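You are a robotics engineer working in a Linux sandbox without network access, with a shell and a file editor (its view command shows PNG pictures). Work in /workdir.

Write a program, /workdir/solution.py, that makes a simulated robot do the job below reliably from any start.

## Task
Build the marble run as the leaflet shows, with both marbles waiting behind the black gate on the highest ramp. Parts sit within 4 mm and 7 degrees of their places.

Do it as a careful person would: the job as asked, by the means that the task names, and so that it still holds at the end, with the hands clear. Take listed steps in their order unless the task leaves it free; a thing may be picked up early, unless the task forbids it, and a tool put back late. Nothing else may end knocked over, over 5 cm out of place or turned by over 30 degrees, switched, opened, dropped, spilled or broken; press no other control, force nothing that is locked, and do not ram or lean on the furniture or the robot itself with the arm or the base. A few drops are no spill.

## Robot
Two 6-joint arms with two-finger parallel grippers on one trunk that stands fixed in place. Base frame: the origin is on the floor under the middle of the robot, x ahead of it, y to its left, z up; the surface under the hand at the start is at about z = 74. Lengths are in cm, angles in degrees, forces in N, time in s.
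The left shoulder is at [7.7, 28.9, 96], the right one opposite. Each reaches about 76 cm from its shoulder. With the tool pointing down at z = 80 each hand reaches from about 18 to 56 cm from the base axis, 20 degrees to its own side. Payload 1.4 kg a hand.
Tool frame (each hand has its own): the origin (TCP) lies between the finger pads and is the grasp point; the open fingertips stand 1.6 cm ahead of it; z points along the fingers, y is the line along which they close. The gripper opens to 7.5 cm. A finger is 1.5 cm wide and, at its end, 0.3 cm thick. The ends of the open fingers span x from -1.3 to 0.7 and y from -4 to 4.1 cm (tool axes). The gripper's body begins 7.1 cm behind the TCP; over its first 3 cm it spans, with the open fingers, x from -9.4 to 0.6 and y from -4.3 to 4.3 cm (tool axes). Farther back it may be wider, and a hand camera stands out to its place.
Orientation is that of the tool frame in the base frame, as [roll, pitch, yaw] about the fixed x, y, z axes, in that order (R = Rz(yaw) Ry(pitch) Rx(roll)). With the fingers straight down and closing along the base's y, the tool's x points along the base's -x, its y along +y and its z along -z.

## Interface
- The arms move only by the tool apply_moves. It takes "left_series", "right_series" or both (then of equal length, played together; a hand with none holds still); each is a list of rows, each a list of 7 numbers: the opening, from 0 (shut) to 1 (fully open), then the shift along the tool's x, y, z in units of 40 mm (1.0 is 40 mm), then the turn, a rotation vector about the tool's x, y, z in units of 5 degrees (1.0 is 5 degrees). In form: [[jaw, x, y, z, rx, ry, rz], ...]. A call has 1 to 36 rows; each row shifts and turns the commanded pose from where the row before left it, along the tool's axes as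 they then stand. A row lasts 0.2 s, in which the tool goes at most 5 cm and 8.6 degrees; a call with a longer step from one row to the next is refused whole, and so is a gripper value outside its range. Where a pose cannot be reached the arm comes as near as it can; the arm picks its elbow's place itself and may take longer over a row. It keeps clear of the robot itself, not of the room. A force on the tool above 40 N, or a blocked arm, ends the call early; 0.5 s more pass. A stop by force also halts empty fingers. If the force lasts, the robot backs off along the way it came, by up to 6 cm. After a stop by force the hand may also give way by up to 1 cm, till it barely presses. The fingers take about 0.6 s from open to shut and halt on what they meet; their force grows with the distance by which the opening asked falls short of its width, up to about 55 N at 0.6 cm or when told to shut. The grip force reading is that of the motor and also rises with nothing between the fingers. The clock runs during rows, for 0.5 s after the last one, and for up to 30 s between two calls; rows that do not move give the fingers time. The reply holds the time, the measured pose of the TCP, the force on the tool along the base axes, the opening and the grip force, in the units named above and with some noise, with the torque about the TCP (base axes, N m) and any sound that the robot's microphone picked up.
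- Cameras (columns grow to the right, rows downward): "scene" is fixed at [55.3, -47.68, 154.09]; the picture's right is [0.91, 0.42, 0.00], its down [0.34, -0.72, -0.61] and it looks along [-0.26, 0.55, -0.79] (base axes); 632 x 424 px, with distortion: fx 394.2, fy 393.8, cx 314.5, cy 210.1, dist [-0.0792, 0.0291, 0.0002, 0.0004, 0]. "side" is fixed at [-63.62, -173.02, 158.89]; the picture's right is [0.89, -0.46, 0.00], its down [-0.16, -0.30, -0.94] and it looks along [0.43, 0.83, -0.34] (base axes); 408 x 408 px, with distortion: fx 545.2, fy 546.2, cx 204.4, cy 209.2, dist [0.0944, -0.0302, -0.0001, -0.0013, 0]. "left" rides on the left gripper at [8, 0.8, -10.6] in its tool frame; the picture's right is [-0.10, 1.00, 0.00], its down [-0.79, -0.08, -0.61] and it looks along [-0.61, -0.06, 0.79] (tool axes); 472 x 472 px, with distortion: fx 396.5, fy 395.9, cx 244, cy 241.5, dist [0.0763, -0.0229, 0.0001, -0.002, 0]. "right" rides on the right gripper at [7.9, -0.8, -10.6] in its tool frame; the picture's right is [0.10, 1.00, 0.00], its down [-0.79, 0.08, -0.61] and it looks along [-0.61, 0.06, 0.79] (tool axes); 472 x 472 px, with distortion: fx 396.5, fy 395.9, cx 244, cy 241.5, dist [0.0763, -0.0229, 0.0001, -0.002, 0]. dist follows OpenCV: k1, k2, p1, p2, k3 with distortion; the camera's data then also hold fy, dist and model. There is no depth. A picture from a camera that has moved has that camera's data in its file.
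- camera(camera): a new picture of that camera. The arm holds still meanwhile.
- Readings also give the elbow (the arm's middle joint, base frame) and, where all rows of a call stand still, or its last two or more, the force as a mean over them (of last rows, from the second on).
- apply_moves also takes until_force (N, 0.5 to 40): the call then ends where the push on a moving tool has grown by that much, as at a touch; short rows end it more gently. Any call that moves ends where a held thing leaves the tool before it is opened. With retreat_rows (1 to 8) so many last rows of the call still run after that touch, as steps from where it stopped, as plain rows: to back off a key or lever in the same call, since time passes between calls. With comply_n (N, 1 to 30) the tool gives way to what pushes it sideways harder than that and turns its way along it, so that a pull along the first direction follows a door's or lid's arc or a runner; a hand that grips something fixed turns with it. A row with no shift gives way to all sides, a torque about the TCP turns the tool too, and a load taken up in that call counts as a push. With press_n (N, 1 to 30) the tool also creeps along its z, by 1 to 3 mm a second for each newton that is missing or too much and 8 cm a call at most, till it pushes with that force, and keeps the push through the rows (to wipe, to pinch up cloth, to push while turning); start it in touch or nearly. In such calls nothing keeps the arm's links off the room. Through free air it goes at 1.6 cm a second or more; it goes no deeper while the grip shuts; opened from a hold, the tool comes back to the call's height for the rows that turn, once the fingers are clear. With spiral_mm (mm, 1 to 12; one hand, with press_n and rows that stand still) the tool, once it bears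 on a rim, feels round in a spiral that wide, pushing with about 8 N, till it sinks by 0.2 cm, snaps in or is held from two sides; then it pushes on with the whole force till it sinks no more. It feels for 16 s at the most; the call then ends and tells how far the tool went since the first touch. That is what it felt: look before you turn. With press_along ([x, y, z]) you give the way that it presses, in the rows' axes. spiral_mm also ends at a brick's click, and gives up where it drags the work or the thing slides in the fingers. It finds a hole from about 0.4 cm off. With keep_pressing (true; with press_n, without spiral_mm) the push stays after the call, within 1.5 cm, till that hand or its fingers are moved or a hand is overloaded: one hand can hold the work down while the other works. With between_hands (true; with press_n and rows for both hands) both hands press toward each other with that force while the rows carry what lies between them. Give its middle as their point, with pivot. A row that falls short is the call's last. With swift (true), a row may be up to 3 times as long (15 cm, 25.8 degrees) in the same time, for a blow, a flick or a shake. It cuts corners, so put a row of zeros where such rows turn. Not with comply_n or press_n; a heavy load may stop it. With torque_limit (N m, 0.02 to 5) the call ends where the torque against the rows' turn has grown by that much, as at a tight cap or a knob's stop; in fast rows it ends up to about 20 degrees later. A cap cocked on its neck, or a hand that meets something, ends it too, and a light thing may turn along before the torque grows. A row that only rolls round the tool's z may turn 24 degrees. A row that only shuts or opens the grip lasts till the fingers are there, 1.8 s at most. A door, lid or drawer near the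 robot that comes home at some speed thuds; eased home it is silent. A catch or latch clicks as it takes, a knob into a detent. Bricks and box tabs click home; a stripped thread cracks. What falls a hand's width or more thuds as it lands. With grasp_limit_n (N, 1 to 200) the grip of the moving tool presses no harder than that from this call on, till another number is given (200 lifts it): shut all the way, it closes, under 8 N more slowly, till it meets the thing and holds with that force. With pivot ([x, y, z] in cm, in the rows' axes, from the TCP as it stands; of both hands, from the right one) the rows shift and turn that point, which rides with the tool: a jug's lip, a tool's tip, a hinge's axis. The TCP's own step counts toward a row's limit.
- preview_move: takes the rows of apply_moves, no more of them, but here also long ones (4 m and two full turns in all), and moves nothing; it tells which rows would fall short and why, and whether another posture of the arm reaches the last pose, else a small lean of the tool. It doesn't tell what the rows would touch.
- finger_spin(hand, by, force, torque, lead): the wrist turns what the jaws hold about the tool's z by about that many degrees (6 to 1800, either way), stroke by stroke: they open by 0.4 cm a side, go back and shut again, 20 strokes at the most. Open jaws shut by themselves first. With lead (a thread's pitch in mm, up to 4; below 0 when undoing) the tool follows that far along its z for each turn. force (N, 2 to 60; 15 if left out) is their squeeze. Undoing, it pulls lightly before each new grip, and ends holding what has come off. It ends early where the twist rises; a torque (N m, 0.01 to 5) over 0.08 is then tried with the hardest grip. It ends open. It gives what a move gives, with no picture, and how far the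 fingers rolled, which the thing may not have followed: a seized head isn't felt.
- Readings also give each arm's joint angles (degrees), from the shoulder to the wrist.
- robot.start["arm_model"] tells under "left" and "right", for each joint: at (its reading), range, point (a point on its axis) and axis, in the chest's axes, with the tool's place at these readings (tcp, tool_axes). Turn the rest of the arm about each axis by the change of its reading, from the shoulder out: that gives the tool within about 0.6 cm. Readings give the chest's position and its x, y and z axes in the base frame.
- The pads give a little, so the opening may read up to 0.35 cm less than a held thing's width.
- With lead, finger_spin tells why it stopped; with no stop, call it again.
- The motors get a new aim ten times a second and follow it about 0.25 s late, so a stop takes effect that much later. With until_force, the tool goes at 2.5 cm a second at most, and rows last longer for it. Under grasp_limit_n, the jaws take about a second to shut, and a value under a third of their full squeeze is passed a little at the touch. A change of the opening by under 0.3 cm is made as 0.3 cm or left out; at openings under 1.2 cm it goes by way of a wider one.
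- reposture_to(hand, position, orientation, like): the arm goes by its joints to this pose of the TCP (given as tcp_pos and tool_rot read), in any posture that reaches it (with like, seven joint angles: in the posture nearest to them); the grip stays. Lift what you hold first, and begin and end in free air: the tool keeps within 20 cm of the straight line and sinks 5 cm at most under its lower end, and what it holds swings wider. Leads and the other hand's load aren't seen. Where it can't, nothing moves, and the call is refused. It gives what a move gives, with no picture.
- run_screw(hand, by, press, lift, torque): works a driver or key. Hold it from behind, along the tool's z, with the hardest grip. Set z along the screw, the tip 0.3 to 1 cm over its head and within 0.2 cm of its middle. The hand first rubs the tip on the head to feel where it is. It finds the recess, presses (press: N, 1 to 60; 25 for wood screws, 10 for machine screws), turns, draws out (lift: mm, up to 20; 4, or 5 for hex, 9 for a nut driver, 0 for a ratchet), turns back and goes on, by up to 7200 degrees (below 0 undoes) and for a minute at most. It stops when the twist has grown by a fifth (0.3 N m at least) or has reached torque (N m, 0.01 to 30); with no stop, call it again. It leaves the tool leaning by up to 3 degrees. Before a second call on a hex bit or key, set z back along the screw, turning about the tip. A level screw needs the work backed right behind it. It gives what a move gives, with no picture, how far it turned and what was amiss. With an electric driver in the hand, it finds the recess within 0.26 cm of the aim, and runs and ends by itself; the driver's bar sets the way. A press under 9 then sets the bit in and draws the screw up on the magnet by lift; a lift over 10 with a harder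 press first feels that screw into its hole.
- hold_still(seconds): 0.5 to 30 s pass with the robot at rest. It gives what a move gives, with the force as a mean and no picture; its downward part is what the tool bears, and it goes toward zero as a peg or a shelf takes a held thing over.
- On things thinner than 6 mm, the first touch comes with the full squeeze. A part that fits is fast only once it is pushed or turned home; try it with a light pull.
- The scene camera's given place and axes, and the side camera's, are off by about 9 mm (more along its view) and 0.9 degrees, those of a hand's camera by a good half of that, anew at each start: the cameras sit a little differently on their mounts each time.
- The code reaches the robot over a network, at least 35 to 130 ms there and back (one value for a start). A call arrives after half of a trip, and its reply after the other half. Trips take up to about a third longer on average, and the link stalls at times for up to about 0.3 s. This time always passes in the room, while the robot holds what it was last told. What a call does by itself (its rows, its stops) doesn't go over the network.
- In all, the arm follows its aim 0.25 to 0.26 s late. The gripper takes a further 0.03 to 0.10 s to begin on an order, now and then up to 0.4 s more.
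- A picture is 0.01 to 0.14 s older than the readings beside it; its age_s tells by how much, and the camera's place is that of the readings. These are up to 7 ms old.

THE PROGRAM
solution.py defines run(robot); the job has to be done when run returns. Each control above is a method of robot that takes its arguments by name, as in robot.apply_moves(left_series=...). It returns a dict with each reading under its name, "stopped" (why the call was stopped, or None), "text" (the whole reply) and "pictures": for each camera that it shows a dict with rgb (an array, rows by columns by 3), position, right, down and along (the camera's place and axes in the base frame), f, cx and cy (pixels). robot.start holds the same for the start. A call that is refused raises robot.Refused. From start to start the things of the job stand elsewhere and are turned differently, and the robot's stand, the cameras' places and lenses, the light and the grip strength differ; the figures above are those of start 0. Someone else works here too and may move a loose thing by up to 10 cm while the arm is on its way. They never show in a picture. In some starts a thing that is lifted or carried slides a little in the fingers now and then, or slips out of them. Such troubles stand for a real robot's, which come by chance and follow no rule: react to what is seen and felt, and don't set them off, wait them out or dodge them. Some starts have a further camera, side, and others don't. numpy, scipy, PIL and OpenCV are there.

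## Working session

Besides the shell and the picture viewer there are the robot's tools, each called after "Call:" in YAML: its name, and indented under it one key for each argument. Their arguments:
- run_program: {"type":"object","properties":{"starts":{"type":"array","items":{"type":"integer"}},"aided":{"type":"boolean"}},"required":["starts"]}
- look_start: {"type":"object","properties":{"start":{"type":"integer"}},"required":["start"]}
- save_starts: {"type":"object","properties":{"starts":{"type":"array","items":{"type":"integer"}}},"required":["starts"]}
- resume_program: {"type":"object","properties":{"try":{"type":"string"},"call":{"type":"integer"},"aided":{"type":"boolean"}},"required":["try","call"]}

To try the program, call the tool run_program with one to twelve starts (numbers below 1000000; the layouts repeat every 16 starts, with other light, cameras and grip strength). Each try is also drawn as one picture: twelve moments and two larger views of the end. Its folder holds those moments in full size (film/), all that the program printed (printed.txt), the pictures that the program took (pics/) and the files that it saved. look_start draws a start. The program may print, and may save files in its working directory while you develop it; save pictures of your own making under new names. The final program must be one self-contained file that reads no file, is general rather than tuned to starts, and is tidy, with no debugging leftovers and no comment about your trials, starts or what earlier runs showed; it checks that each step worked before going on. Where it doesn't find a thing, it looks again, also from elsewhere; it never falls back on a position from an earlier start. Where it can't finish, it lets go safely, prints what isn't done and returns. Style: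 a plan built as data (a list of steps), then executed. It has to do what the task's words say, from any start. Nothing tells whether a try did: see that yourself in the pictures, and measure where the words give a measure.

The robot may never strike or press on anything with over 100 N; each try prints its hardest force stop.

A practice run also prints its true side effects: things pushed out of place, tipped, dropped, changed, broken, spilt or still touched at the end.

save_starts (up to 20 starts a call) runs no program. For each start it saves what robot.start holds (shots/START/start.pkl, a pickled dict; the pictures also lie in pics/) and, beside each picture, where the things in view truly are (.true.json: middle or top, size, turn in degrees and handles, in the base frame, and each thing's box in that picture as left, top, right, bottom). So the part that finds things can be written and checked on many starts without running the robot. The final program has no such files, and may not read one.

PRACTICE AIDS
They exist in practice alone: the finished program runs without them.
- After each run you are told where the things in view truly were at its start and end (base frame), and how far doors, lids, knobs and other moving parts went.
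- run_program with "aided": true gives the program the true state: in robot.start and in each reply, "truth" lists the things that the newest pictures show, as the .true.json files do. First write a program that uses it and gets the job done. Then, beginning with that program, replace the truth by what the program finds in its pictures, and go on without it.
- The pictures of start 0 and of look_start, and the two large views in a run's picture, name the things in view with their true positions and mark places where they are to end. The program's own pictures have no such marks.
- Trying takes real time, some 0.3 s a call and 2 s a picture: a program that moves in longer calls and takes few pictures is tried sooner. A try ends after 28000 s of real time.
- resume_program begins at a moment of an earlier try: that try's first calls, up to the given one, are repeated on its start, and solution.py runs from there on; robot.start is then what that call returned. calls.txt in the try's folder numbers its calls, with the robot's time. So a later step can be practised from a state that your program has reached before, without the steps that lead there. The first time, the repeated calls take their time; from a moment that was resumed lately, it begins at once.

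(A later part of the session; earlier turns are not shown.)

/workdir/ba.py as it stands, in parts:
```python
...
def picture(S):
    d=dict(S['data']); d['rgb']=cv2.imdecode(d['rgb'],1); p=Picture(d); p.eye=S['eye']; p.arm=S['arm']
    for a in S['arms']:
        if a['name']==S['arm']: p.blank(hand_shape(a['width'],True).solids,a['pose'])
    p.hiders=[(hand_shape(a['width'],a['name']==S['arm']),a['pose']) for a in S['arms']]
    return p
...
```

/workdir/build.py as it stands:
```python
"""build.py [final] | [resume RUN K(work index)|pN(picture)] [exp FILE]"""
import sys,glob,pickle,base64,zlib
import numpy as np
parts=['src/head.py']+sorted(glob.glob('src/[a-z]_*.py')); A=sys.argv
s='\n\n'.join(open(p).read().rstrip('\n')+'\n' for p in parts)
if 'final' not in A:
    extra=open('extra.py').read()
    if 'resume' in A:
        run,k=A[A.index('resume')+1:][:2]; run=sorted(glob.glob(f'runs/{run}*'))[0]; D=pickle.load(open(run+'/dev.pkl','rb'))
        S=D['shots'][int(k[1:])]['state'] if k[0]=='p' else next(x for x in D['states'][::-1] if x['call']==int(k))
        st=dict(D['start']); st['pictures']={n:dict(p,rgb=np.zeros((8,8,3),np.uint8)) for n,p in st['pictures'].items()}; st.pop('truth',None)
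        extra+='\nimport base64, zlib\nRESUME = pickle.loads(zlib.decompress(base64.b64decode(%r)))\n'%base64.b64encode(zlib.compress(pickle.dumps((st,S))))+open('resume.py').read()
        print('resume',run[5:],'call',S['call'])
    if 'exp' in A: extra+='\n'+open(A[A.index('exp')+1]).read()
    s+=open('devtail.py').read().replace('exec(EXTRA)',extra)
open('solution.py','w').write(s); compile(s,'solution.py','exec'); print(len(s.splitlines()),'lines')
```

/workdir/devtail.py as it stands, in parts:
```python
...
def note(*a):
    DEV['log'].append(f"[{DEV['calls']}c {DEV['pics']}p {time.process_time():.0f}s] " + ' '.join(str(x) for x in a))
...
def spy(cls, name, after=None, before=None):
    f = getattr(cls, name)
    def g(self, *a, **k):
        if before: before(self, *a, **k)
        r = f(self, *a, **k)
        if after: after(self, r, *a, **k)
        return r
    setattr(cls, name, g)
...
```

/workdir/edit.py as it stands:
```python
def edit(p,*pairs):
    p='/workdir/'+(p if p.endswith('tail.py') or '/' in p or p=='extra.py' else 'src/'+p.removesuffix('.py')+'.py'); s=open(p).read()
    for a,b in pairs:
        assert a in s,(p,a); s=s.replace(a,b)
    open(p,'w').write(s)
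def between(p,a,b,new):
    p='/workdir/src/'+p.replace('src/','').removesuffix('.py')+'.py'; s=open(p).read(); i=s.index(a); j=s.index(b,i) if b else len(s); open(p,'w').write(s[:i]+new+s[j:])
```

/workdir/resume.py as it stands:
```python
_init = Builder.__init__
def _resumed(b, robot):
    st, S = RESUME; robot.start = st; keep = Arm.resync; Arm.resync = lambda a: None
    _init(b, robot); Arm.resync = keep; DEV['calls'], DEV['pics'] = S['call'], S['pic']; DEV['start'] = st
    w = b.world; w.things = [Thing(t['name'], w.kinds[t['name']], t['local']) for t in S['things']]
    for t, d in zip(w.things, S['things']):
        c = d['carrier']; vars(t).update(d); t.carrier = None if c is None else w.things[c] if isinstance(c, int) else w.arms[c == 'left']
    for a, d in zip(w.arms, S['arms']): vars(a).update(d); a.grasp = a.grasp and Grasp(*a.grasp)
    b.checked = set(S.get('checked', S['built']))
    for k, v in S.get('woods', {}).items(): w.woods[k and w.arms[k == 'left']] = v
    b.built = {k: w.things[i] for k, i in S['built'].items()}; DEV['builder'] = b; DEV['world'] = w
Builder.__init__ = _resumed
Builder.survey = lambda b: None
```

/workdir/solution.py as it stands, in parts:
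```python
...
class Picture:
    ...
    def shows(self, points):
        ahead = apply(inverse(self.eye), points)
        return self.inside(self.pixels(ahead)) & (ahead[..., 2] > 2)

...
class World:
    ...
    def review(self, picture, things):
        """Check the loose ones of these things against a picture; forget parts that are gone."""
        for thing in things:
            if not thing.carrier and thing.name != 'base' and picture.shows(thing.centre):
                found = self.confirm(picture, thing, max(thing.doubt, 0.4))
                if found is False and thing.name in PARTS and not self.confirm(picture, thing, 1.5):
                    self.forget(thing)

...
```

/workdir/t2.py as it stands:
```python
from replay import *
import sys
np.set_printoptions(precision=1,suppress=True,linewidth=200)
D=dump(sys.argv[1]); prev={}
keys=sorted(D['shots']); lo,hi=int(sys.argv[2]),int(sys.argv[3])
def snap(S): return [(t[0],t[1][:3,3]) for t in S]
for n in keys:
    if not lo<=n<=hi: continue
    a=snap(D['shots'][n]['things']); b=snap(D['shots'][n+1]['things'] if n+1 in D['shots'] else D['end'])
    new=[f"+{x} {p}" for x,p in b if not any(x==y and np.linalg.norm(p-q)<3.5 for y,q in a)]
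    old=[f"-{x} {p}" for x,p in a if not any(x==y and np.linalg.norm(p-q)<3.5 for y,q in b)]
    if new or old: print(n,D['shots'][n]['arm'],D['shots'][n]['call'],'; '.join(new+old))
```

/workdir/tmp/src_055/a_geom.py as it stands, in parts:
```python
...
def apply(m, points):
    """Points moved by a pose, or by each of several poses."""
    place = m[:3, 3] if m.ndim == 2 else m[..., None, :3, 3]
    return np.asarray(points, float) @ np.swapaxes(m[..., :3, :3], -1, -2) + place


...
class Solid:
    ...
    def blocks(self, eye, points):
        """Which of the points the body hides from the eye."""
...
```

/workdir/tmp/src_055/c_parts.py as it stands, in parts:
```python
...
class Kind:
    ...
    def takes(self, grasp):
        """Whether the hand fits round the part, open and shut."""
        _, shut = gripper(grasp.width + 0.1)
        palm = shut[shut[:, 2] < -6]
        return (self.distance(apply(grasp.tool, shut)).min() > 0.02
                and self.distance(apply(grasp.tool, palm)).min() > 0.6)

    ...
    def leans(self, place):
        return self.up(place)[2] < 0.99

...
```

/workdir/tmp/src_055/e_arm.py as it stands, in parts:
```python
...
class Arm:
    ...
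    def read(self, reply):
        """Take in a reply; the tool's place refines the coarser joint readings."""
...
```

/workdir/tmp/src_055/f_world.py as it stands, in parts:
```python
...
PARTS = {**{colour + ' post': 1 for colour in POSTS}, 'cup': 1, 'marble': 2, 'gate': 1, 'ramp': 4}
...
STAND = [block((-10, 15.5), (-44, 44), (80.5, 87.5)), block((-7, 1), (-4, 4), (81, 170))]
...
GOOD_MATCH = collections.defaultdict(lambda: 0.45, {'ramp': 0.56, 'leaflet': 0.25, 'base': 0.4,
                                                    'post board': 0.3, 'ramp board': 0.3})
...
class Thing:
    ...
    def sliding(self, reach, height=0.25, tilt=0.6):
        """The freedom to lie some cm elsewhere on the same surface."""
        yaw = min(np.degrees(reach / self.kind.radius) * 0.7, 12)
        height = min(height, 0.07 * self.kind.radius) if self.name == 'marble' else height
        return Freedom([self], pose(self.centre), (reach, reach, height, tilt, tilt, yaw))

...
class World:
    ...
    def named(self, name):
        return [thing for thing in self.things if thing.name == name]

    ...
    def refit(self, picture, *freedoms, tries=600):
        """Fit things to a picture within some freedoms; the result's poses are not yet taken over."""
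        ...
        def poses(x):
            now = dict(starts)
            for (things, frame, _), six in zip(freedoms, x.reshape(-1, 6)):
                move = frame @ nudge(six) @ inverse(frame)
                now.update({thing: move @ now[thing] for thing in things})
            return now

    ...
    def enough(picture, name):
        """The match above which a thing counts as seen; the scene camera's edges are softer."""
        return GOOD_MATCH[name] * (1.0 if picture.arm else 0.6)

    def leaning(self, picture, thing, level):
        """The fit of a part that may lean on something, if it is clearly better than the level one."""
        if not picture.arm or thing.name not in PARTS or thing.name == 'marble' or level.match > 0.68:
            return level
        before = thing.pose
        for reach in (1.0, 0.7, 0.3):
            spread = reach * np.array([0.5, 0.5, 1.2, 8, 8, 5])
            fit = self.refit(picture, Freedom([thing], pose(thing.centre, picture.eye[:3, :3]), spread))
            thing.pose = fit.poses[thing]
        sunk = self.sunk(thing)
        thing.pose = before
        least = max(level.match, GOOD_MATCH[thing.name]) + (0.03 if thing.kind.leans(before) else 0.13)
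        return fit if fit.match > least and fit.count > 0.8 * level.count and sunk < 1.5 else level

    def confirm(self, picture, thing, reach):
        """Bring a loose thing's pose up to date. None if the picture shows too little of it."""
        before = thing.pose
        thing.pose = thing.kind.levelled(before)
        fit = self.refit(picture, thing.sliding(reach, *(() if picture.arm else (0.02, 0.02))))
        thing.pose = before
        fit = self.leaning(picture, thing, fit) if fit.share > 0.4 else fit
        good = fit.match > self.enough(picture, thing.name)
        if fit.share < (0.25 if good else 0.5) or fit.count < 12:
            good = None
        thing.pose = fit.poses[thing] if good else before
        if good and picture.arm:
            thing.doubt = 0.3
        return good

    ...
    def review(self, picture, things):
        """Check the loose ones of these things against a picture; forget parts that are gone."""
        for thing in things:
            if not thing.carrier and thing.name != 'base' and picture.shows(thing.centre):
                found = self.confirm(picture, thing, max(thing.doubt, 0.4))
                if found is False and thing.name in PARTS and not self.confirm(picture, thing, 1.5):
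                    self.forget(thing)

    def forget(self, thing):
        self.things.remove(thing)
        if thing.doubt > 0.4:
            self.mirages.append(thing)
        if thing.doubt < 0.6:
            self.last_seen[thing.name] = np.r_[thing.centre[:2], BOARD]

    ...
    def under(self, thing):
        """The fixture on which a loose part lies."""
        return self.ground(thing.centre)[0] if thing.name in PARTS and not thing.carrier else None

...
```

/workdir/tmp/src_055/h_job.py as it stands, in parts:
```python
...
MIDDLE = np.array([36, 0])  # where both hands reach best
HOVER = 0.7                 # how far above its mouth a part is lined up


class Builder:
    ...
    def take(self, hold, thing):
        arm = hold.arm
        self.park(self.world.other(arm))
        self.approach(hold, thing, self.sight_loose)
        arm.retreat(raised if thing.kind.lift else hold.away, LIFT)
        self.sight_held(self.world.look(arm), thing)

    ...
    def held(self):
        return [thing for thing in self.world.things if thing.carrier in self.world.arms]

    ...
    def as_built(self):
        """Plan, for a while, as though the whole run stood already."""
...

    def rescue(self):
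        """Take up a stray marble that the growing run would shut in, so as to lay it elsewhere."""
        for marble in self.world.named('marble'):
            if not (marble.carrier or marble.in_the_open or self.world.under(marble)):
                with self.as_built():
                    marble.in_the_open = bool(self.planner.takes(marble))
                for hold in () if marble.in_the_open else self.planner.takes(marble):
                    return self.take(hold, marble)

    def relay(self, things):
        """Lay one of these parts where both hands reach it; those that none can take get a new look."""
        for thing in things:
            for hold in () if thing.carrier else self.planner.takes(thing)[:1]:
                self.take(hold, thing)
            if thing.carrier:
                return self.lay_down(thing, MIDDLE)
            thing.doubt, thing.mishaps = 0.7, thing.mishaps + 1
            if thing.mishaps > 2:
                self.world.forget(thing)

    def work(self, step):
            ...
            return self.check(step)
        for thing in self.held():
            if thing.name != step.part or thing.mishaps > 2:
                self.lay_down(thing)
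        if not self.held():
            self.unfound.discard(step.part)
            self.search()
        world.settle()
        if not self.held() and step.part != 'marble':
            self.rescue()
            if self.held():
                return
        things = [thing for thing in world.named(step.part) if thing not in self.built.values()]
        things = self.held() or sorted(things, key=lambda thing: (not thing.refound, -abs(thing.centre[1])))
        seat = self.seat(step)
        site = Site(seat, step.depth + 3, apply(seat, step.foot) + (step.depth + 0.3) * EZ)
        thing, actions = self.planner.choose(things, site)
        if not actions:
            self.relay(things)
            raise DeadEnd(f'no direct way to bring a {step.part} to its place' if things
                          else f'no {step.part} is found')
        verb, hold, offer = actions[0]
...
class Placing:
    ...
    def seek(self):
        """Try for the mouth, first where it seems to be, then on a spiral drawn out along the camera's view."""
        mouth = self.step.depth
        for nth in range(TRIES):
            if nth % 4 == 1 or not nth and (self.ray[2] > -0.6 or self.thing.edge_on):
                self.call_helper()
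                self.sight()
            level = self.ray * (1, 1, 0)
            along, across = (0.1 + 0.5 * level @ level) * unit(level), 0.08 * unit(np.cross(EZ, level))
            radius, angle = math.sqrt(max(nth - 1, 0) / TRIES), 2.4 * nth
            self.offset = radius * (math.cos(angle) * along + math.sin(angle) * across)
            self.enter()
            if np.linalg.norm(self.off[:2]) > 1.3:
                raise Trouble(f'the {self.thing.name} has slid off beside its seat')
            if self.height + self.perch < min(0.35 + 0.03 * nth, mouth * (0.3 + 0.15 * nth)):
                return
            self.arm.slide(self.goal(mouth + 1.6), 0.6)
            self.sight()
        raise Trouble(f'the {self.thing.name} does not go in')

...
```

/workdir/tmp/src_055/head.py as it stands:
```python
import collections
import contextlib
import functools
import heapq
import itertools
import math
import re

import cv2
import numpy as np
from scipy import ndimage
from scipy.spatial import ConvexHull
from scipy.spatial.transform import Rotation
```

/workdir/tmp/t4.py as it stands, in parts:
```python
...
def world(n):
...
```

```bash
cd /workdir && grep -n "SOCKET_DEPTH *=\|COLLAR_DEPTH *=\|SOCKET_DEPTH, \|, COLLAR_DEPTH" src/c_parts.py | head; sed -n 1,30p src/e_arm.py; grep -n "def blocks" -A14 src/a_geom.py; cat edit.py; grep -n "rescue\|confirm\|review" extra.py devtail.py replay.py t2.py | head -20
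```

```text
16:SOCKET_DEPTH, COLLAR_DEPTH, SLOT, MARBLE = 2.0, 2.1, 2.84, 1.25
# ---------------------------------------------------------------- one arm

class Trouble(Exception):
    """Something did not go as it should; the step is looked at afresh."""
    weight = 4          # as how many actions it counts


class DeadEnd(Trouble):
    """A part is not found, or no grasp brings it to its place."""
    weight = 13


@contextlib.contextmanager
def reporting():
    """Tell of trouble, and go on."""
    try:
        yield
    except Trouble as trouble:
        print(trouble)


SAG = np.array([0, 0.02, 0.11, 0.2, 1.1, 0])              # degrees for each N m of weight
FRICTION = np.array([[0.5, 0.44, 0.35, 0.88, 0.78, 0.82],   # degrees of aim that it swallows,
                     [0, 0.12, 0.17, 0.15, 0.2, 0]])       # and more for each N m
PULSE_GAIN = np.array([0.45, 0.9, 0.7, 0.55, 0.5, 0.5])
LEAST_STEP = np.array([0.25, 0.2, 0.25, 0.03, 0.03, 0.06])
NIMBLE = np.array([0.12, 0.12, 0.12, 0.6, 0.6, 1.5])        # how gladly a joint is used to trim
ERROR_SPREAD = np.array([[2.0] * 6,                             # joint offsets
                         [1e-3, 0.15, 0.2, 0.4, 0.8, 0.5],      # bending for each N m
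                         [1.2, 1.2, 0.7, 0.5, 0.5, 0.5],        # pose of the arm's foot
114:    def blocks(self, eye, points):
115-        """Which of the points the body hides from the eye."""
116-        start = self.normals @ eye + self.offsets
117-        rate = (points - eye) @ self.normals.T
118-        rate[np.abs(rate) < 1e-9] = 1e-9
119-        at = -start / rate
120-        enter = np.where(rate < 0, at, 0).max(axis=1)
121-        leave = np.where(rate > 0, at, 1).min(axis=1)
122-        return np.minimum(leave, 1) > np.maximum(enter, 0)
123-
124-    def edges(self):
125-        """Each edge as its two ends and the normals of its two faces."""
126-        on = np.abs(self.corners @ self.normals.T + self.offsets) < 1e-3
127-        for i, j in itertools.combinations(range(len(self.corners)), 2):
128-            faces = self.normals[on[i] & on[j]]
def edit(p,*pairs):
    p='/workdir/'+(p if p.endswith('tail.py') or '/' in p or p=='extra.py' else 'src/'+p.removesuffix('.py')+'.py'); s=open(p).read()
    for a,b in pairs:
        assert a in s,(p,a); s=s.replace(a,b)
    open(p,'w').write(s)
def between(p,a,b,new):
    p='/workdir/src/'+p.replace('src/','').removesuffix('.py')+'.py'; s=open(p).read(); i=s.index(a); j=s.index(b,i) if b else len(s); open(p,'w').write(s[:i]+new+s[j:])
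devtail.py:19:            if n != 'preview_move' and (r.get('stopped') or 'out of reach' in r.get('text', '')): note('STOP', n, r.get('stopped'), r['text'].split('\nt:')[0][:300].replace('\n', ' | '))
replay.py:7:    def preview_move(s,**k): return {'text':'every row is in reach'}
```

```bash
cd /workdir && cat > tmp/e56.py <<'EOF'
from edit import edit, between
edit('h_job',
("""            if self.height + self.perch < min(0.35 + 0.03 * nth, mouth * (0.3 + 0.15 * nth)):
                return
""", """            if self.height + self.perch < max(mouth - ENGAGED, min(0.35 + 0.03 * nth, mouth * (0.3 + 0.15 * nth))):
                return
"""),
("""HOVER = 0.7                 # how far above its mouth a part is lined up
""", """HOVER = 0.7                 # how far above its mouth a part is lined up
ENGAGED = 1.2               # how far in a part has to be to slide home by itself
"""),
("""        if not self.held() and step.part != 'marble':
            self.rescue()
            if self.held():
                return
        things = [thing for thing in world.named(step.part) if thing not in self.built.values()]
""", """        strays = [] if self.held() else [thing for thing in world.things if self.astray(thing)]
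        for thing in strays:
            for hold in () if thing.name == step.part else self.planner.takes(thing):
                return self.take(hold, thing)
        things = [thing for thing in world.named(step.part) if thing not in self.built.values()]
        things = [thing for thing in things if thing in strays] or things
"""))
between('h_job', "    def rescue(self):", "    def relay(self", '''    def astray(self, thing):
        """Whether a loose part has to be taken first: it is on the base, or the growing run would shut it in."""
        ground = self.world.under(thing)
        if thing.name != 'marble' or ground or thing.carrier or thing.in_the_open:
            return ground is self.built['base']
        with self.as_built():
            thing.in_the_open = bool(self.planner.takes(thing))
        return not thing.in_the_open

''')
edit('f_world',
("""        least = max(level.match, GOOD_MATCH[thing.name]) + (0.03 if thing.kind.leans(before) else 0.13)
""", """        margin = 0.03 if thing.kind.leans(before) else 0.13
        least = max(level.match + margin, GOOD_MATCH[thing.name] + (0.03 if thing in self.things else margin))
"""),
('''        """Bring a loose thing's pose up to date. None if the picture shows too little of it."""
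''', '''        """Bring a loose thing's pose up to date, if the picture shows it well."""
'''),
("""        good = fit.match > self.enough(picture, thing.name)
        if fit.share < (0.25 if good else 0.5) or fit.count < 12:
            good = None
        thing.pose = fit.poses[thing] if good else before
""", """        good = fit.match > self.enough(picture, thing.name) and fit.share >= 0.25 and fit.count >= 12
        thing.pose = fit.poses[thing] if good else before
"""),
("""                found = self.confirm(picture, thing, max(thing.doubt, 0.4))
                if found is False and thing.name in PARTS and not self.confirm(picture, thing, 1.5):
                    self.forget(thing)
""", '''                if not self.confirm(picture, thing, max(thing.doubt, 0.4)) and self.gone(picture, thing):
                    self.forget(thing)

    def gone(self, picture, part):
        """Whether a hand's camera has a free view of a part's place, and sees nothing like it near there."""
        if any(solid.blocks(picture.eye[:3, 3], apply(part.pose, part.kind.corners)).any() for solid in STAND):
            return False
        fits = (self.refit(picture, part.sliding(reach)) for reach in (0.4, 1.5))
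        return all(fit.share > 0.5 and fit.count >= 12 and fit.match < 0.15 for fit in fits)
'''))
EOF
python3 -c "exec(open('tmp/e56.py').read())" && grep -n "review(" src/*.py && sed -n '/def review/,/def forget/p' src/f_world.py
```

```text
src/f_world.py:272:    def review(self, picture, things):
src/h_job.py:235:            self.world.review(picture, [thing for thing in self.world.things if thing.name in PARTS])
src/h_job.py:367:                world.review(picture, [other for other in world.things if other is not thing and
    def review(self, picture, things):
        """Check the loose ones of these things against a picture; forget parts that are gone."""
        for thing in things:
            if not thing.carrier and thing.name != 'base' and picture.shows(thing.centre):
                if not self.confirm(picture, thing, max(thing.doubt, 0.4)) and self.gone(picture, thing):
                    self.forget(thing)

    def gone(self, picture, part):
        """Whether a hand's camera has a free view of a part's place, and sees nothing like it near there."""
        if any(solid.blocks(picture.eye[:3, 3], apply(part.pose, part.kind.corners)).any() for solid in STAND):
            return False
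        fits = (self.refit(picture, part.sliding(reach)) for reach in (0.4, 1.5))
        return all(fit.share > 0.5 and fit.count >= 12 and fit.match < 0.15 for fit in fits)

    def forget(self, thing):
```

```bash
cd /workdir && cat > tmp/e57.py <<'EOF'
from edit import edit, between
between('f_world', "    def review(self", "    def forget(self", '''    def review(self, picture, parts):
        """Check the loose ones of these parts against a hand's picture; forget those that are gone."""
        for part in parts:
            if not part.carrier and picture.shows(part.centre):
                if not self.confirm(picture, part, max(part.doubt, 0.4)) and self.gone(picture, part):
                    self.forget(part)

    def gone(self, picture, part):
        """Whether a hand's camera has a free view of a part's place, and sees nothing like it near there."""
        eye, corners = picture.eye[:3, 3], apply(part.pose, part.kind.corners)
        if not picture.arm.calibrated or any(solid.blocks(eye, corners).any() for solid in STAND):
            return False
        fits = (self.refit(picture, part.sliding(reach)) for reach in (0.4, 1.5))
        return all(fit.share > 0.5 and fit.count >= 12 and fit.match < 0.15 for fit in fits)

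''')
EOF
python3 -c "exec(open('tmp/e57.py').read())" && python3 build.py && awk 'length>120{print FILENAME": "FNR}' src/*.py; python3 -c "import ast;ast.parse(open('solution.py').read())" && rm -rf tmp/src_056 && cp -r src tmp/src_056; cat extra.py | head -70
```

```text
3034 lines
def F(arm): return np.array(DEV['reply'][arm.name + '_wrist_force'])
def tr(name, near):
    T = [t for t in DEV['truth'] if name.split()[-1] in t['name'].split() and name.split()[0] in t['name'] and 'board' not in t['name'] and (name != 'marble' or 'glass' in t['name'])]
    return min(T, key=lambda t: np.linalg.norm(near - t['centre']), default=None)
def rel(thing):
    b = tr('base', thing.centre); t = tr(thing.name, thing.centre)
    if not b or not t: return ''
    B = flat(*b['centre'][:2], DECK, b['yaw']); mine = apply(inverse(DEV['world'].named('base')[0].pose), thing.centre); true = apply(inverse(B), t['centre'])
    DEV['base'] = b
    return f"TRUE {true} yaw {wrap(t['yaw'] - b['yaw']):.0f} tilt {t['tilt']} err {mine - true} base {b['centre'][:2]}{b['yaw']:.0f}"
def lastfit(p, k=-1): f = DEV['shots'][p]['fits'][k]; return '%.2f/%d' % (f['match'], f['count'])
spy(Builder, 'work', None, lambda b, s: note('WORK', s.label))
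spy(Planner, 'route', lambda p, r, t, *a: note('route', t.name, t.centre, r and [f"{v} {h.arm.name} {h.cost:.1f} {h.grasp.tool[:3, 3].round(1)} {h.grasp.tool[:3, 2].round(1)}" for v, h, o in r]))
def _keep(tag): return lambda b, f, *a, **k: DEV.__setitem__(tag, f)
spy(Builder, 'sight_build', _keep('fb')); 
spy(Builder, 'sight_held', _keep('fh'))
def _sh(b, f, p, t, *a, **k):
    if not DEV.get('placing'): note('  held by', p.arm.name, '%.2f/%d' % (f.match, f.count), f.x)
spy(Builder, 'sight_held', _sh); spy(Builder, 'sight_offered', _sh)
def _ps(s, r, *a):
    DEV['placing'] = False; h, b = DEV['fh'], DEV['fb']
    note('  . see h %.2f' % s.height, 'miss', s.arm.miss(s.goal(s.step.depth), s.foot, True)[0][[0, 1, 3, 4, 5]], 'held %.2f/%d' % (h.match, h.count), h.x[[0, 2, 4]], *(['build %.2f/%d' % (b.match, b.count), b.x[:3]] if b else ['NO BUILD']))
spy(Placing, 'sight', _ps, lambda s, *a: DEV.__setitem__('placing', True))
spy(Fit, '__init__', lambda f, r, *a, **k: DEV.__setitem__('fit', f))
def _aside(s, r, o, p, c):
    f = DEV['fit']; note('  . aside', r, lastfit(p.n, 0), '%.2f/%d' % (f.match, f.count), ['%.2f/%d' % (np.mean(h), len(h)) for h in getattr(f, 'hits', []) if len(h)], f.x[[0, 2, 4]], 'bias', f.x[6:])
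    if len(f.x) == 9 and hasattr(f, 'hits'):
        for q, ol, h in zip((o, p), f.outlines, f.hits): DEV['shots'][q.n]['fits'].append(dict(names=['joint'], poses=[s.thing.pose], known=[True], match=f.match, count=len(h), share=f.share, x=f.x, px=ol.pixels.astype(np.float32), hits=h))
spy(Placing, 'sight_aside', _aside)
spy(Planner, 'side_views', lambda s, r, a, t, f, ray, q: note('  side views', len(r), 'ray', ray, *[((a.tool(q) @ a.mount)[:3, 3] - f).round(0) for q in r[:2]]))
spy(Placing, 'line_up', lambda s, r, *a: note('  lined up h %.2f' % s.height, s.arm.miss(s.goal(s.step.depth), s.foot, True)[0][[0, 1, 3, 4, 5]], 'bias', s.offset - s.thing.pose[:3, :3] @ (apply(s.bias, s.step.foot) - s.step.foot), rel(s.thing)))
spy(Placing, 'enter', lambda s, r: note('  entered h %.2f' % s.height, 'off %.2f' % np.linalg.norm(s.off[:2]), rel(s.thing)))
spy(Placing, 'press', lambda s, r, l, h: note('  pressed to %.2f: h %.2f' % (h, s.height), 'F', F(s.arm), 'slid', DEV['fh'].x[[0, 2, 4]], rel(s.thing)))
spy(Builder, 'sight_loose', lambda b, f, p, t: note('  loose', t.name, t.centre, lastfit(p.n), DEV['shots'][p.n]['fits'][-1]['x']))
spy(World, 'register', lambda w, f, p, t: note('  . board', '%.2f/%d' % (f.match, f.count), f.x))
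spy(Arm, 'grip', lambda a, r, o, *f: note('  grip', a.name, o, a.width))
spy(Arm, 'follow', lambda a, r, p, *x, **k: np.abs(a.q - p[-1]).max() > 0.6 and note('  . follow', a.name, a.q - p[-1]))
def _p0(a, s): DEV['q0'] = a.q; DEV['k0'] = np.where(s > 0, *a.stiction[::-1])
spy(Arm, 'pulse', lambda a, r, s: note('  . pulse', s, '->', a.q - DEV['q0'], 'K', DEV['k0'][s != 0]), _p0)
def _s0(a, aims, **k): DEV['s0'] = (a.name, a.q, a.aim, np.array(aims))
spy(Arm, 'send', lambda a, r, aims, **k: DEV.setdefault('sends', []).append((*DEV['s0'], a.q, F(a), DEV['calls'])), _s0)
_ti = Trouble.__init__
def _trouble(s, *a): _ti(s, *a); note('TROUBLE', *a)
Trouble.__init__ = _trouble

def _vd(b, r, p, s):
    F_ = DEV['shots'][p.n]['fits']; t = b.built[s.label]
    note('  CHECK', s.label, r[0], *['%.2f/%d/%.1f' % (f['match'], f['count'], f['share']) for f in F_[-3:]], '' if r[1] is None else six_of(inverse(t.pose) @ r[1]), rel(t))
spy(Builder, 'verdict', _vd)
spy(Planner, 'stroke', lambda p, r, t, m: note('stroke', t.name, m.centre, None if r is None else (r[1][:3, 3], r[1][:3, 2], r[2][:3, 3] - r[1][:3, 3])))
spy(World, 'learn_colours', lambda w, r, p, b: note('  . wood', np.median(w.woods[p.arm], axis=0)))

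_trouble0 = Trouble.__init__
def _trouble1(s, *a): DEV['placing'] = False; _trouble0(s, *a)
Trouble.__init__ = _trouble1
```

```bash
cd /workdir && grep -n "forget" devtail.py extra.py | head -3; cat >> extra.py <<'EOF'
spy(World, 'gone', lambda w, r, p, t: r and note('GONE', t.name, t.centre, 'doubt', t.doubt))
spy(Builder, 'astray', lambda b, r, t: r and note('ASTRAY', t.name, t.centre, 'doubt', t.doubt))
EOF
grep -n "def spy" -A10 devtail.py; python3 build.py
```

```text
devtail.py:45:spy(World, 'forget', None, lambda w, t: note('forget', t.name, t.centre))
22:def spy(cls, name, after=None, before=None):
23-    f = getattr(cls, name)
24-    def g(self, *a, **k):
25-        if before: before(self, *a, **k)
26-        r = f(self, *a, **k)
27-        if after: after(self, r, *a, **k)
28-        return r
29-    setattr(cls, name, g)
30-def _look(w, p, arm=None):
31-    p.n = DEV['pics']; DEV['world'] = w
32-    d = dict(DEV['data']); d['rgb'] = cv2.imencode('.png', np.asarray(d['rgb']), [cv2.IMWRITE_PNG_COMPRESSION, 1])[1]
3036 lines
```

Call:
run_program:
  starts: [268,257,261,270,259,265,256,264,267]

```text
start 268: the program ran to its end; ended at 1148 s after 492 calls; force stops 0; side effects: none; picture: runs/056_start268/film.png
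truly, at the start (base frame, cm): marble run base middle [36.3, -6.2, 75.5], turned -168.0 degrees; catch cup middle [32.6, -25.5, 76.3], turned -96.0 degrees; red post middle [46.1, -26.4, 83.2], turned -96.0 degrees; wooden ramp middle [24.5, 16.9, 78.4], turned -68.0 degrees; yellow post middle [45.3, -33.8, 81.4], turned -96.0 degrees; wooden ramp middle [30.5, 19.3, 78.4], turned -68.0 degrees; green post middle [40.1, -25.8, 79.6], turned -96.0 degrees; wooden ramp middle [36.4, 21.6, 78.4], turned -68.0 degrees; blue post middle [39.3, -33.2, 77.8], turned -96.0 degrees; wooden ramp middle [41.0, 25.2, 78.1], turned 111.0 degrees; start gate middle [31.8, -33.5, 76.7], turned -96.0 degrees; glass marble middle [17.2, -13.4, 75.2], turned -176.0 degrees; glass marble middle [24.7, -30.7, 76.3], turned -96.0 degrees; post board middle [34.7, -29.2, 75.1], turned -96.0 degrees; ramp board middle [32.7, 20.1, 75.6], turned -68.0 degrees; marble run leaflet middle [68.0, -6.1, 87.3], turned -73.0 degrees
truly, at the end (base frame, cm): marble run base middle [36.3, -6.2, 75.5], turned -168.0 degrees; catch cup middle [31.7, -14.0, 78.0], turned 170.0 degrees; red post middle [36.5, -12.3, 82.9], turned 12.0 degrees; wooden ramp middle [35.9, -12.4, 92.4], turned 12.0 degrees; yellow post middle [42.4, -6.0, 81.1], turned -78.0 degrees; wooden ramp middle [42.5, -6.6, 88.8], turned 102.0 degrees; green post middle [36.1, -0.2, 79.3], turned 12.0 degrees; wooden ramp middle [36.7, 0.0, 85.2], turned -168.0 degrees; blue post middle [30.2, -6.4, 77.5], turned 12.0 degrees; wooden ramp middle [30.1, -5.9, 81.6], turned -78.0 degrees; start gate middle [39.4, -11.8, 93.4], turned -168.0 degrees; glass marble middle [37.8, -11.7, 93.0], turned -28.0 degrees; glass marble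 middle [35.5, -12.5, 93.3], turned 5.0 degrees
The marble run is built.
[492c 178p 157s] end, robot time 1147.6 MB 262

start 257: the program ran to its end; ended at 1179 s after 695 calls; force stops 0; side effects: none; picture: runs/056_start257/film.png
truly, at the start (base frame, cm): marble run base middle [38.0, 2.0, 75.5], turned 46.0 degrees; catch cup middle [35.7, -20.8, 76.3], turned -91.0 degrees; red post middle [49.2, -20.6, 83.2], turned -91.0 degrees; wooden ramp middle [32.4, 27.8, 78.4], turned -90.0 degrees; yellow post middle [49.0, -28.1, 81.4], turned -91.0 degrees; wooden ramp middle [38.8, 27.8, 78.4], turned -90.0 degrees; green post middle [43.2, -20.5, 79.6], turned -91.0 degrees; wooden ramp middle [45.2, 27.8, 78.4], turned -90.0 degrees; blue post middle [43.0, -28.0, 77.8], turned -91.0 degrees; wooden ramp middle [51.6, 27.8, 78.4], turned -90.0 degrees; start gate middle [35.5, -28.8, 76.7], turned -91.0 degrees; glass marble middle [27.6, -16.5, 76.1], turned 42.0 degrees; glass marble middle [28.2, -26.7, 76.3], turned -91.0 degrees; post board middle [38.1, -24.4, 75.1], turned -91.0 degrees; ramp board middle [41.2, 27.8, 75.6], turned -90.0 degrees
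truly, at the end (base frame, cm): marble run base middle [38.0, 2.0, 75.5], turned 46.0 degrees; catch cup middle [37.5, 11.0, 78.0], turned -46.0 degrees; red post middle [34.4, 6.9, 82.9], turned -44.0 degrees; wooden ramp middle [43.3, 5.3, 81.6], turned 136.0 degrees; yellow post middle [33.1, -1.6, 81.1], turned 46.0 degrees; wooden ramp middle [41.2, -3.3, 85.2], turned 46.0 degrees; green post middle [41.6, -2.8, 79.3], turned -44.0 degrees; wooden ramp middle [32.7, -1.2, 88.8], turned -44.0 degrees; blue post middle [42.9, 5.7, 77.5], turned -44.0 degrees; wooden ramp middle [34.8, 7.4, 92.4], turned -134.0 degrees; start gate middle [32.4, 4.8, 93.4], turned 46.0 degrees; glass marble middle [35.2, 7.6, 93.3], turned 21.0 degrees; glass marble middle [33.3, 6.0, 93.0], turned -103.0 degrees
The marble run is built.
[695c 317p 131s] end, robot time 1179.1 MB 256

start 261: the program ran to its end; ended at 926 s after 432 calls; force stops 0; side effects: none; picture: runs/056_start261/film.png
truly, at the start (base frame, cm): marble run base middle [34.1, 2.8, 75.5], turned 60.0 degrees; catch cup middle [32.4, -20.4, 76.3], turned -102.0 degrees; red post middle [45.6, -22.9, 83.2], turned -102.0 degrees; wooden ramp middle [24.5, 27.6, 78.4], turned -83.0 degrees; yellow post middle [44.0, -30.2, 81.4], turned -102.0 degrees; wooden ramp middle [30.8, 28.4, 78.4], turned -83.0 degrees; green post middle [39.8, -21.6, 79.6], turned -102.0 degrees; wooden ramp middle [37.2, 29.2, 78.4], turned -83.0 degrees; blue post middle [38.6, -25.4, 77.8], turned -14.0 degrees; wooden ramp middle [43.5, 30.0, 78.4], turned -83.0 degrees; start gate middle [30.6, -28.3, 76.7], turned -102.0 degrees; glass marble middle [25.4, -17.9, 76.3], turned -102.0 degrees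; glass marble middle [23.9, -24.7, 76.3], turned -102.0 degrees; ramp board middle [33.2, 28.7, 75.6], turned -83.0 degrees; post board middle [34.0, -24.4, 75.1], turned -102.0 degrees
truly, at the end (base frame, cm): marble run base middle [34.1, 2.8, 75.5], turned 60.0 degrees; catch cup middle [31.4, 11.3, 78.0], turned -72.0 degrees; red post middle [29.3, 6.7, 82.9], turned -30.0 degrees; wooden ramp middle [29.6, 7.2, 92.4], turned -121.0 degrees; yellow post middle [30.2, -1.9, 81.1], turned -29.0 degrees; wooden ramp middle [29.7, -1.6, 88.8], turned -29.0 degrees; green post middle [38.8, -1.0, 79.3], turned -30.0 degrees; wooden ramp middle [38.5, -1.6, 85.2], turned 60.0 degrees; blue post middle [37.9, 7.5, 77.5], turned -120.0 degrees; wooden ramp middle [38.4, 7.2, 81.6], turned 150.0 degrees; start gate middle [27.8, 4.2, 93.4], turned -121.0 degrees; glass marble middle [30.0, 7.5, 93.3], turned -80.0 degrees; glass marble middle [28.9, 5.3, 93.0], turned 43.0 degrees
ramp on the blue post: the ramp has slid in the fingers
The marble run is built.
[432c 153p 107s] end, robot time 926.2 MB 260

start 270: the program ran to its end; ended at 1165 s after 533 calls; force stops 0; side effects: none; picture: runs/056_start270/film.png
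truly, at the start (base frame, cm): marble run base middle [47.4, 8.7, 75.5], turned -37.0 degrees; catch cup middle [41.8, -15.8, 76.3], turned -101.0 degrees; red post middle [55.1, -17.8, 83.2], turned -101.0 degrees; wooden ramp middle [35.9, 35.4, 78.4], turned -85.0 degrees; yellow post middle [53.7, -25.2, 81.4], turned -101.0 degrees; wooden ramp middle [42.3, 36.0, 78.4], turned -85.0 degrees; green post middle [49.2, -16.7, 79.6], turned -101.0 degrees; wooden ramp middle [48.6, 36.6, 78.4], turned -85.0 degrees; blue post middle [47.8, -24.1, 77.8], turned -101.0 degrees; wooden ramp middle [66.3, 40.2, 75.5], turned -88.0 degrees; start gate middle [40.3, -23.6, 76.7], turned -101.0 degrees; glass marble middle [36.7, -10.8, 76.1], turned -38.0 degrees; glass marble middle [34.6, -22.5, 76.1], turned 53.0 degrees; ramp board middle [44.7, 36.2, 75.6], turned -85.0 degrees; post board middle [43.6, -19.7, 75.1], turned -101.0 degrees
truly, at the end (base frame, cm): marble run base middle [47.4, 8.7, 75.5], turned -37.0 degrees; catch cup middle [56.3, 10.2, 78.0], turned -62.0 degrees; red post middle [51.9, 12.9, 82.9], turned -37.0 degrees; wooden ramp middle [52.4, 12.5, 92.4], turned 144.0 degrees; yellow post middle [43.3, 13.1, 81.1], turned -37.0 degrees; wooden ramp middle [43.6, 13.6, 88.8], turned -127.0 degrees; green post middle [43.0, 4.5, 79.3], turned -37.0 degrees; wooden ramp middle [42.5, 4.9, 85.2], turned -37.0 degrees; blue post middle [51.6, 4.3, 77.5], turned -37.0 degrees; wooden ramp middle [51.2, 3.8, 81.6], turned 53.0 degrees; start gate middle [49.5, 14.5, 93.4], turned -36.0 degrees; glass marble middle [52.5, 12.0, 93.3], turned 102.0 degrees; glass marble middle [50.6, 13.5, 93.0], turned -11.0 degrees
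The marble run is built.
[533c 198p 160s] end, robot time 1164.5 MB 235

start 259: the program ran to its end; ended at 1212 s after 731 calls; force stops 0; side effects: none; picture: runs/056_start259/film.png
truly, at the start (base frame, cm): marble run base middle [55.9, 5.6, 75.5], turned 66.0 degrees; catch cup middle [46.4, -21.9, 76.3], turned -89.0 degrees; red post middle [59.9, -21.2, 83.2], turned -89.0 degrees; wooden ramp middle [38.3, 30.0, 78.4], turned -88.0 degrees; yellow post middle [60.0, -28.7, 81.4], turned -89.0 degrees; wooden ramp middle [44.7, 30.3, 78.4], turned -88.0 degrees; green post middle [53.9, -21.3, 79.6], turned -89.0 degrees; wooden ramp middle [51.1, 30.5, 78.4], turned -88.0 degrees; blue post middle [54.0, -28.8, 77.8], turned -89.0 degrees; wooden ramp middle [57.5, 30.8, 78.4], turned -88.0 degrees; start gate middle [46.5, -29.9, 76.7], turned -89.0 degrees; glass marble middle [44.4, -14.0, 75.2], turned -144.0 degrees; glass marble middle [39.2, -28.0, 76.3], turned -89.0 degrees; ramp board middle [47.1, 30.4, 75.6], turned -88.0 degrees; post board middle [49.0, -25.4, 75.1], turned -89.0 degrees
truly, at the end (base frame, cm): marble run base middle [55.9, 5.6, 75.5], turned 66.0 degrees; catch cup middle [52.4, 13.8, 78.0], turned -68.0 degrees; red post middle [50.9, 9.0, 82.9], turned -24.0 degrees; wooden ramp middle [52.0, 0.8, 88.8], turned -24.0 degrees; yellow post middle [52.5, 0.5, 81.1], turned -24.0 degrees; wooden ramp middle [60.7, 1.7, 85.2], turned 65.0 degrees; green post middle [61.0, 2.2, 79.3], turned -24.0 degrees; wooden ramp middle [59.8, 10.4, 81.6], turned 156.0 degrees; blue post middle [59.3, 10.7, 77.5], turned 66.0 degrees; wooden ramp middle [51.1, 9.5, 92.4], turned -114.0 degrees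; start gate middle [49.6, 6.4, 93.4], turned 66.0 degrees; glass marble middle [51.4, 9.9, 93.3], turned -146.0 degrees; glass marble middle [50.1, 7.8, 93.0], turned 4.0 degrees
blue post: no direct way to bring a blue post to its place
The marble run is built.
[731c 298p 149s] end, robot time 1211.8 MB 263

start 265: the program ran to its end; ended at 1000 s after 452 calls; force stops 0; side effects: none; picture: runs/056_start265/film.png
truly, at the start (base frame, cm): marble run base middle [36.2, 4.3, 75.5], turned -38.0 degrees; catch cup middle [31.8, -21.7, 76.3], turned -100.0 degrees; red post middle [45.2, -23.5, 83.2], turned -100.0 degrees; wooden ramp middle [26.4, 30.3, 78.4], turned -87.0 degrees; yellow post middle [43.9, -30.9, 81.4], turned -100.0 degrees; wooden ramp middle [32.7, 30.6, 78.4], turned -87.0 degrees; green post middle [39.3, -22.5, 79.6], turned -100.0 degrees; wooden ramp middle [39.1, 30.9, 78.4], turned -87.0 degrees; blue post middle [37.0, -26.4, 77.8], turned 15.0 degrees; wooden ramp middle [45.5, 31.2, 78.4], turned -87.0 degrees; start gate middle [30.4, -29.6, 76.7], turned -100.0 degrees; glass marble middle [25.5, -17.4, 76.1], turned -2.0 degrees; glass marble middle [23.5, -26.3, 76.3], turned -100.0 degrees; post board middle [33.6, -25.6, 75.1], turned -100.0 degrees; ramp board middle [35.1, 30.7, 75.6], turned -87.0 degrees; marble run leaflet middle [70.1, 1.3, 87.3], turned -78.0 degrees
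truly, at the end (base frame, cm): marble run base middle [36.2, 4.3, 75.5], turned -38.0 degrees; catch cup middle [45.0, 5.9, 78.0], turned -49.0 degrees; red post middle [40.7, 8.4, 82.9], turned -38.0 degrees; wooden ramp middle [41.1, 8.0, 92.4], turned 142.0 degrees; yellow post middle [32.1, 8.7, 81.1], turned 52.0 degrees; wooden ramp middle [32.4, 9.2, 88.8], turned -128.0 degrees; green post middle [31.7, 0.1, 79.3], turned -38.0 degrees; wooden ramp middle [31.2, 0.5, 85.2], turned -38.0 degrees; blue post middle [40.3, -0.2, 77.5], turned 52.0 degrees; wooden ramp middle [40.0, -0.7, 81.6], turned 53.0 degrees; start gate middle [38.4, 10.1, 93.4], turned -38.0 degrees; glass marble middle [41.5, 7.7, 93.3], turned -94.0 degrees; glass marble middle [39.3, 9.0, 93.0], turned 123.0 degrees
The marble run is built.
[452c 158p 120s] end, robot time 999.9 MB 263

start 256: the program ran to its end; ended at 965 s after 440 calls; force stops 0; side effects: none; picture: runs/056_start256/film.png
truly, at the start (base frame, cm): marble run base middle [41.3, -2.3, 75.5], turned -94.0 degrees; catch cup middle [31.9, -22.5, 76.3], turned -93.0 degrees; red post middle [45.4, -22.8, 83.2], turned -93.0 degrees; wooden ramp middle [24.0, 22.3, 78.4], turned -71.0 degrees; yellow post middle [45.0, -30.3, 81.4], turned -93.0 degrees; wooden ramp middle [30.1, 24.5, 78.4], turned -71.0 degrees; green post middle [39.4, -22.5, 79.6], turned -93.0 degrees; wooden ramp middle [36.1, 26.6, 78.4], turned -71.0 degrees; blue post middle [35.7, -30.2, 77.8], turned 119.0 degrees; wooden ramp middle [43.7, 23.7, 78.1], turned -68.0 degrees; start gate middle [31.5, -30.5, 76.7], turned -93.0 degrees; glass marble middle [21.8, -11.6, 75.2], turned 93.0 degrees; glass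 marble middle [24.3, -28.1, 76.3], turned -93.0 degrees; ramp board middle [32.3, 25.2, 75.6], turned -71.0 degrees; post board middle [34.2, -26.2, 75.1], turned -93.0 degrees; marble run leaflet middle [66.9, 4.3, 87.3], turned -95.0 degrees
truly, at the end (base frame, cm): marble run base middle [41.3, -2.3, 75.5], turned -94.0 degrees; catch cup middle [47.4, -8.8, 78.0], turned -97.0 degrees; red post middle [47.2, -3.7, 82.9], turned -94.0 degrees; wooden ramp middle [47.2, -4.3, 92.4], turned 86.0 degrees; yellow post middle [42.7, 3.6, 81.1], turned -4.0 degrees; wooden ramp middle [35.4, -0.3, 85.2], turned -94.0 degrees; green post middle [35.4, -0.9, 79.3], turned -94.0 degrees; wooden ramp middle [39.3, -8.2, 81.6], turned -4.0 degrees; blue post middle [39.9, -8.3, 77.5], turned 86.0 degrees; wooden ramp middle [43.3, 3.6, 88.8], turned 176.0 degrees; start gate middle [47.4, -0.9, 93.4], turned -94.0 degrees; glass marble middle [47.0, -4.8, 93.3], turned -172.0 degrees; glass marble middle [47.2, -2.3, 93.0], turned 44.0 degrees
blue post: the blue post is not where it was
The marble run is built.
[440c 165p 114s] end, robot time 964.7 MB 210

start 264: the program ran to its end; ended at 937 s after 445 calls; force stops 0; side effects: none; picture: runs/056_start264/film.png
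truly, at the start (base frame, cm): marble run base middle [41.9, 6.5, 75.5], turned 164.0 degrees; catch cup middle [42.0, -21.5, 76.3], turned -90.0 degrees; red post middle [55.5, -21.0, 83.2], turned -90.0 degrees; wooden ramp middle [34.4, 29.2, 78.4], turned -91.0 degrees; yellow post middle [55.5, -28.5, 81.4], turned -90.0 degrees; wooden ramp middle [40.8, 29.2, 78.4], turned -91.0 degrees; green post middle [49.5, -21.0, 79.6], turned -90.0 degrees; wooden ramp middle [47.2, 29.1, 78.4], turned -91.0 degrees; blue post middle [46.3, -30.8, 77.8], turned 119.0 degrees; wooden ramp middle [53.6, 29.0, 78.4], turned -91.0 degrees; start gate middle [42.0, -29.5, 76.7], turned -90.0 degrees; glass marble middle [35.4, -11.7, 75.2], turned 10.0 degrees; glass marble middle [34.7, -27.5, 76.3], turned -90.0 degrees; ramp board middle [43.2, 29.1, 75.6], turned -91.0 degrees; post board middle [44.5, -25.0, 75.1], turned -90.0 degrees
truly, at the end (base frame, cm): marble run base middle [41.9, 6.5, 75.5], turned 164.0 degrees; catch cup middle [34.3, 1.7, 78.0], turned -166.0 degrees; red post middle [39.3, 1.0, 82.9], turned -106.0 degrees; wooden ramp middle [36.5, 9.7, 81.6], turned -106.0 degrees; yellow post middle [47.4, 3.9, 81.1], turned -16.0 degrees; wooden ramp middle [45.1, 11.8, 85.2], turned 164.0 degrees; green post middle [44.5, 12.0, 79.3], turned -16.0 degrees; wooden ramp middle [38.7, 1.2, 92.4], turned -16.0 degrees; blue post middle [36.4, 9.1, 77.5], turned -106.0 degrees; wooden ramp middle [47.2, 3.3, 88.8], turned 74.0 degrees; start gate middle [42.0, 0.2, 93.4], turned -16.0 degrees; glass marble middle [38.2, 1.3, 93.3], turned 39.0 degrees; glass marble middle [40.7, 1.0, 93.0], turned -155.0 degrees
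blue post: the blue post is not where it was
The marble run is built.
[445c 161p 106s] end, robot time 936.5 MB 200

start 267: the program ran to its end; ended at 1142 s after 549 calls; force stops 0; side effects: none; picture: runs/056_start267/film.png
truly, at the start (base frame, cm): marble run base middle [42.7, -5.0, 75.5], turned -109.0 degrees; catch cup middle [35.7, -30.5, 76.3], turned -92.0 degrees; red post middle [49.2, -30.6, 83.2], turned -92.0 degrees; wooden ramp middle [27.4, 20.4, 78.4], turned -99.0 degrees; yellow post middle [48.9, -38.1, 81.4], turned -92.0 degrees; wooden ramp middle [33.7, 19.5, 78.4], turned -99.0 degrees; green post middle [43.2, -30.3, 79.6], turned -92.0 degrees; wooden ramp middle [40.1, 18.5, 78.4], turned -99.0 degrees; blue post middle [42.2, -34.4, 77.8], turned 161.0 degrees; wooden ramp middle [46.4, 17.5, 78.4], turned -99.0 degrees; start gate middle [35.3, -38.5, 76.7], turned -92.0 degrees; glass marble middle [25.9, -19.7, 75.2], turned -76.0 degrees; glass marble middle [28.1, -36.2, 76.3], turned -92.0 degrees; post board middle [38.0, -34.1, 75.1], turned -92.0 degrees; ramp board middle [36.1, 19.1, 75.6], turned -99.0 degrees; marble run leaflet middle [70.4, -11.4, 87.3], turned -86.0 degrees
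truly, at the end (base frame, cm): marble run base middle [42.7, -5.0, 75.5], turned -109.0 degrees; catch cup middle [47.1, -12.8, 78.0], turned 53.0 degrees; red post middle [48.1, -7.9, 82.9], turned -109.0 degrees; wooden ramp middle [39.3, -10.2, 81.6], turned -19.0 degrees; yellow post middle [45.5, 0.3, 81.1], turned -19.0 degrees; wooden ramp middle [37.5, -1.6, 85.2], turned -108.0 degrees; green post middle [37.3, -2.2, 79.3], turned -108.0 degrees; wooden ramp middle [46.1, 0.1, 88.8], turned 161.0 degrees; blue post middle [39.9, -10.4, 77.5], turned 71.0 degrees; wooden ramp middle [47.9, -8.5, 92.4], turned 71.0 degrees; start gate middle [48.9, -5.2, 93.4], turned 71.0 degrees; glass marble middle [47.8, -8.9, 93.3], turned 19.0 degrees; glass marble middle [48.7, -6.7, 93.0], turned 161.0 degrees
blue post: the blue post is not where it was
ramp on the red post: the ramp has slid in the fingers
The marble run is built.
[549c 208p 114s] end, robot time 1142.5 MB 264
```

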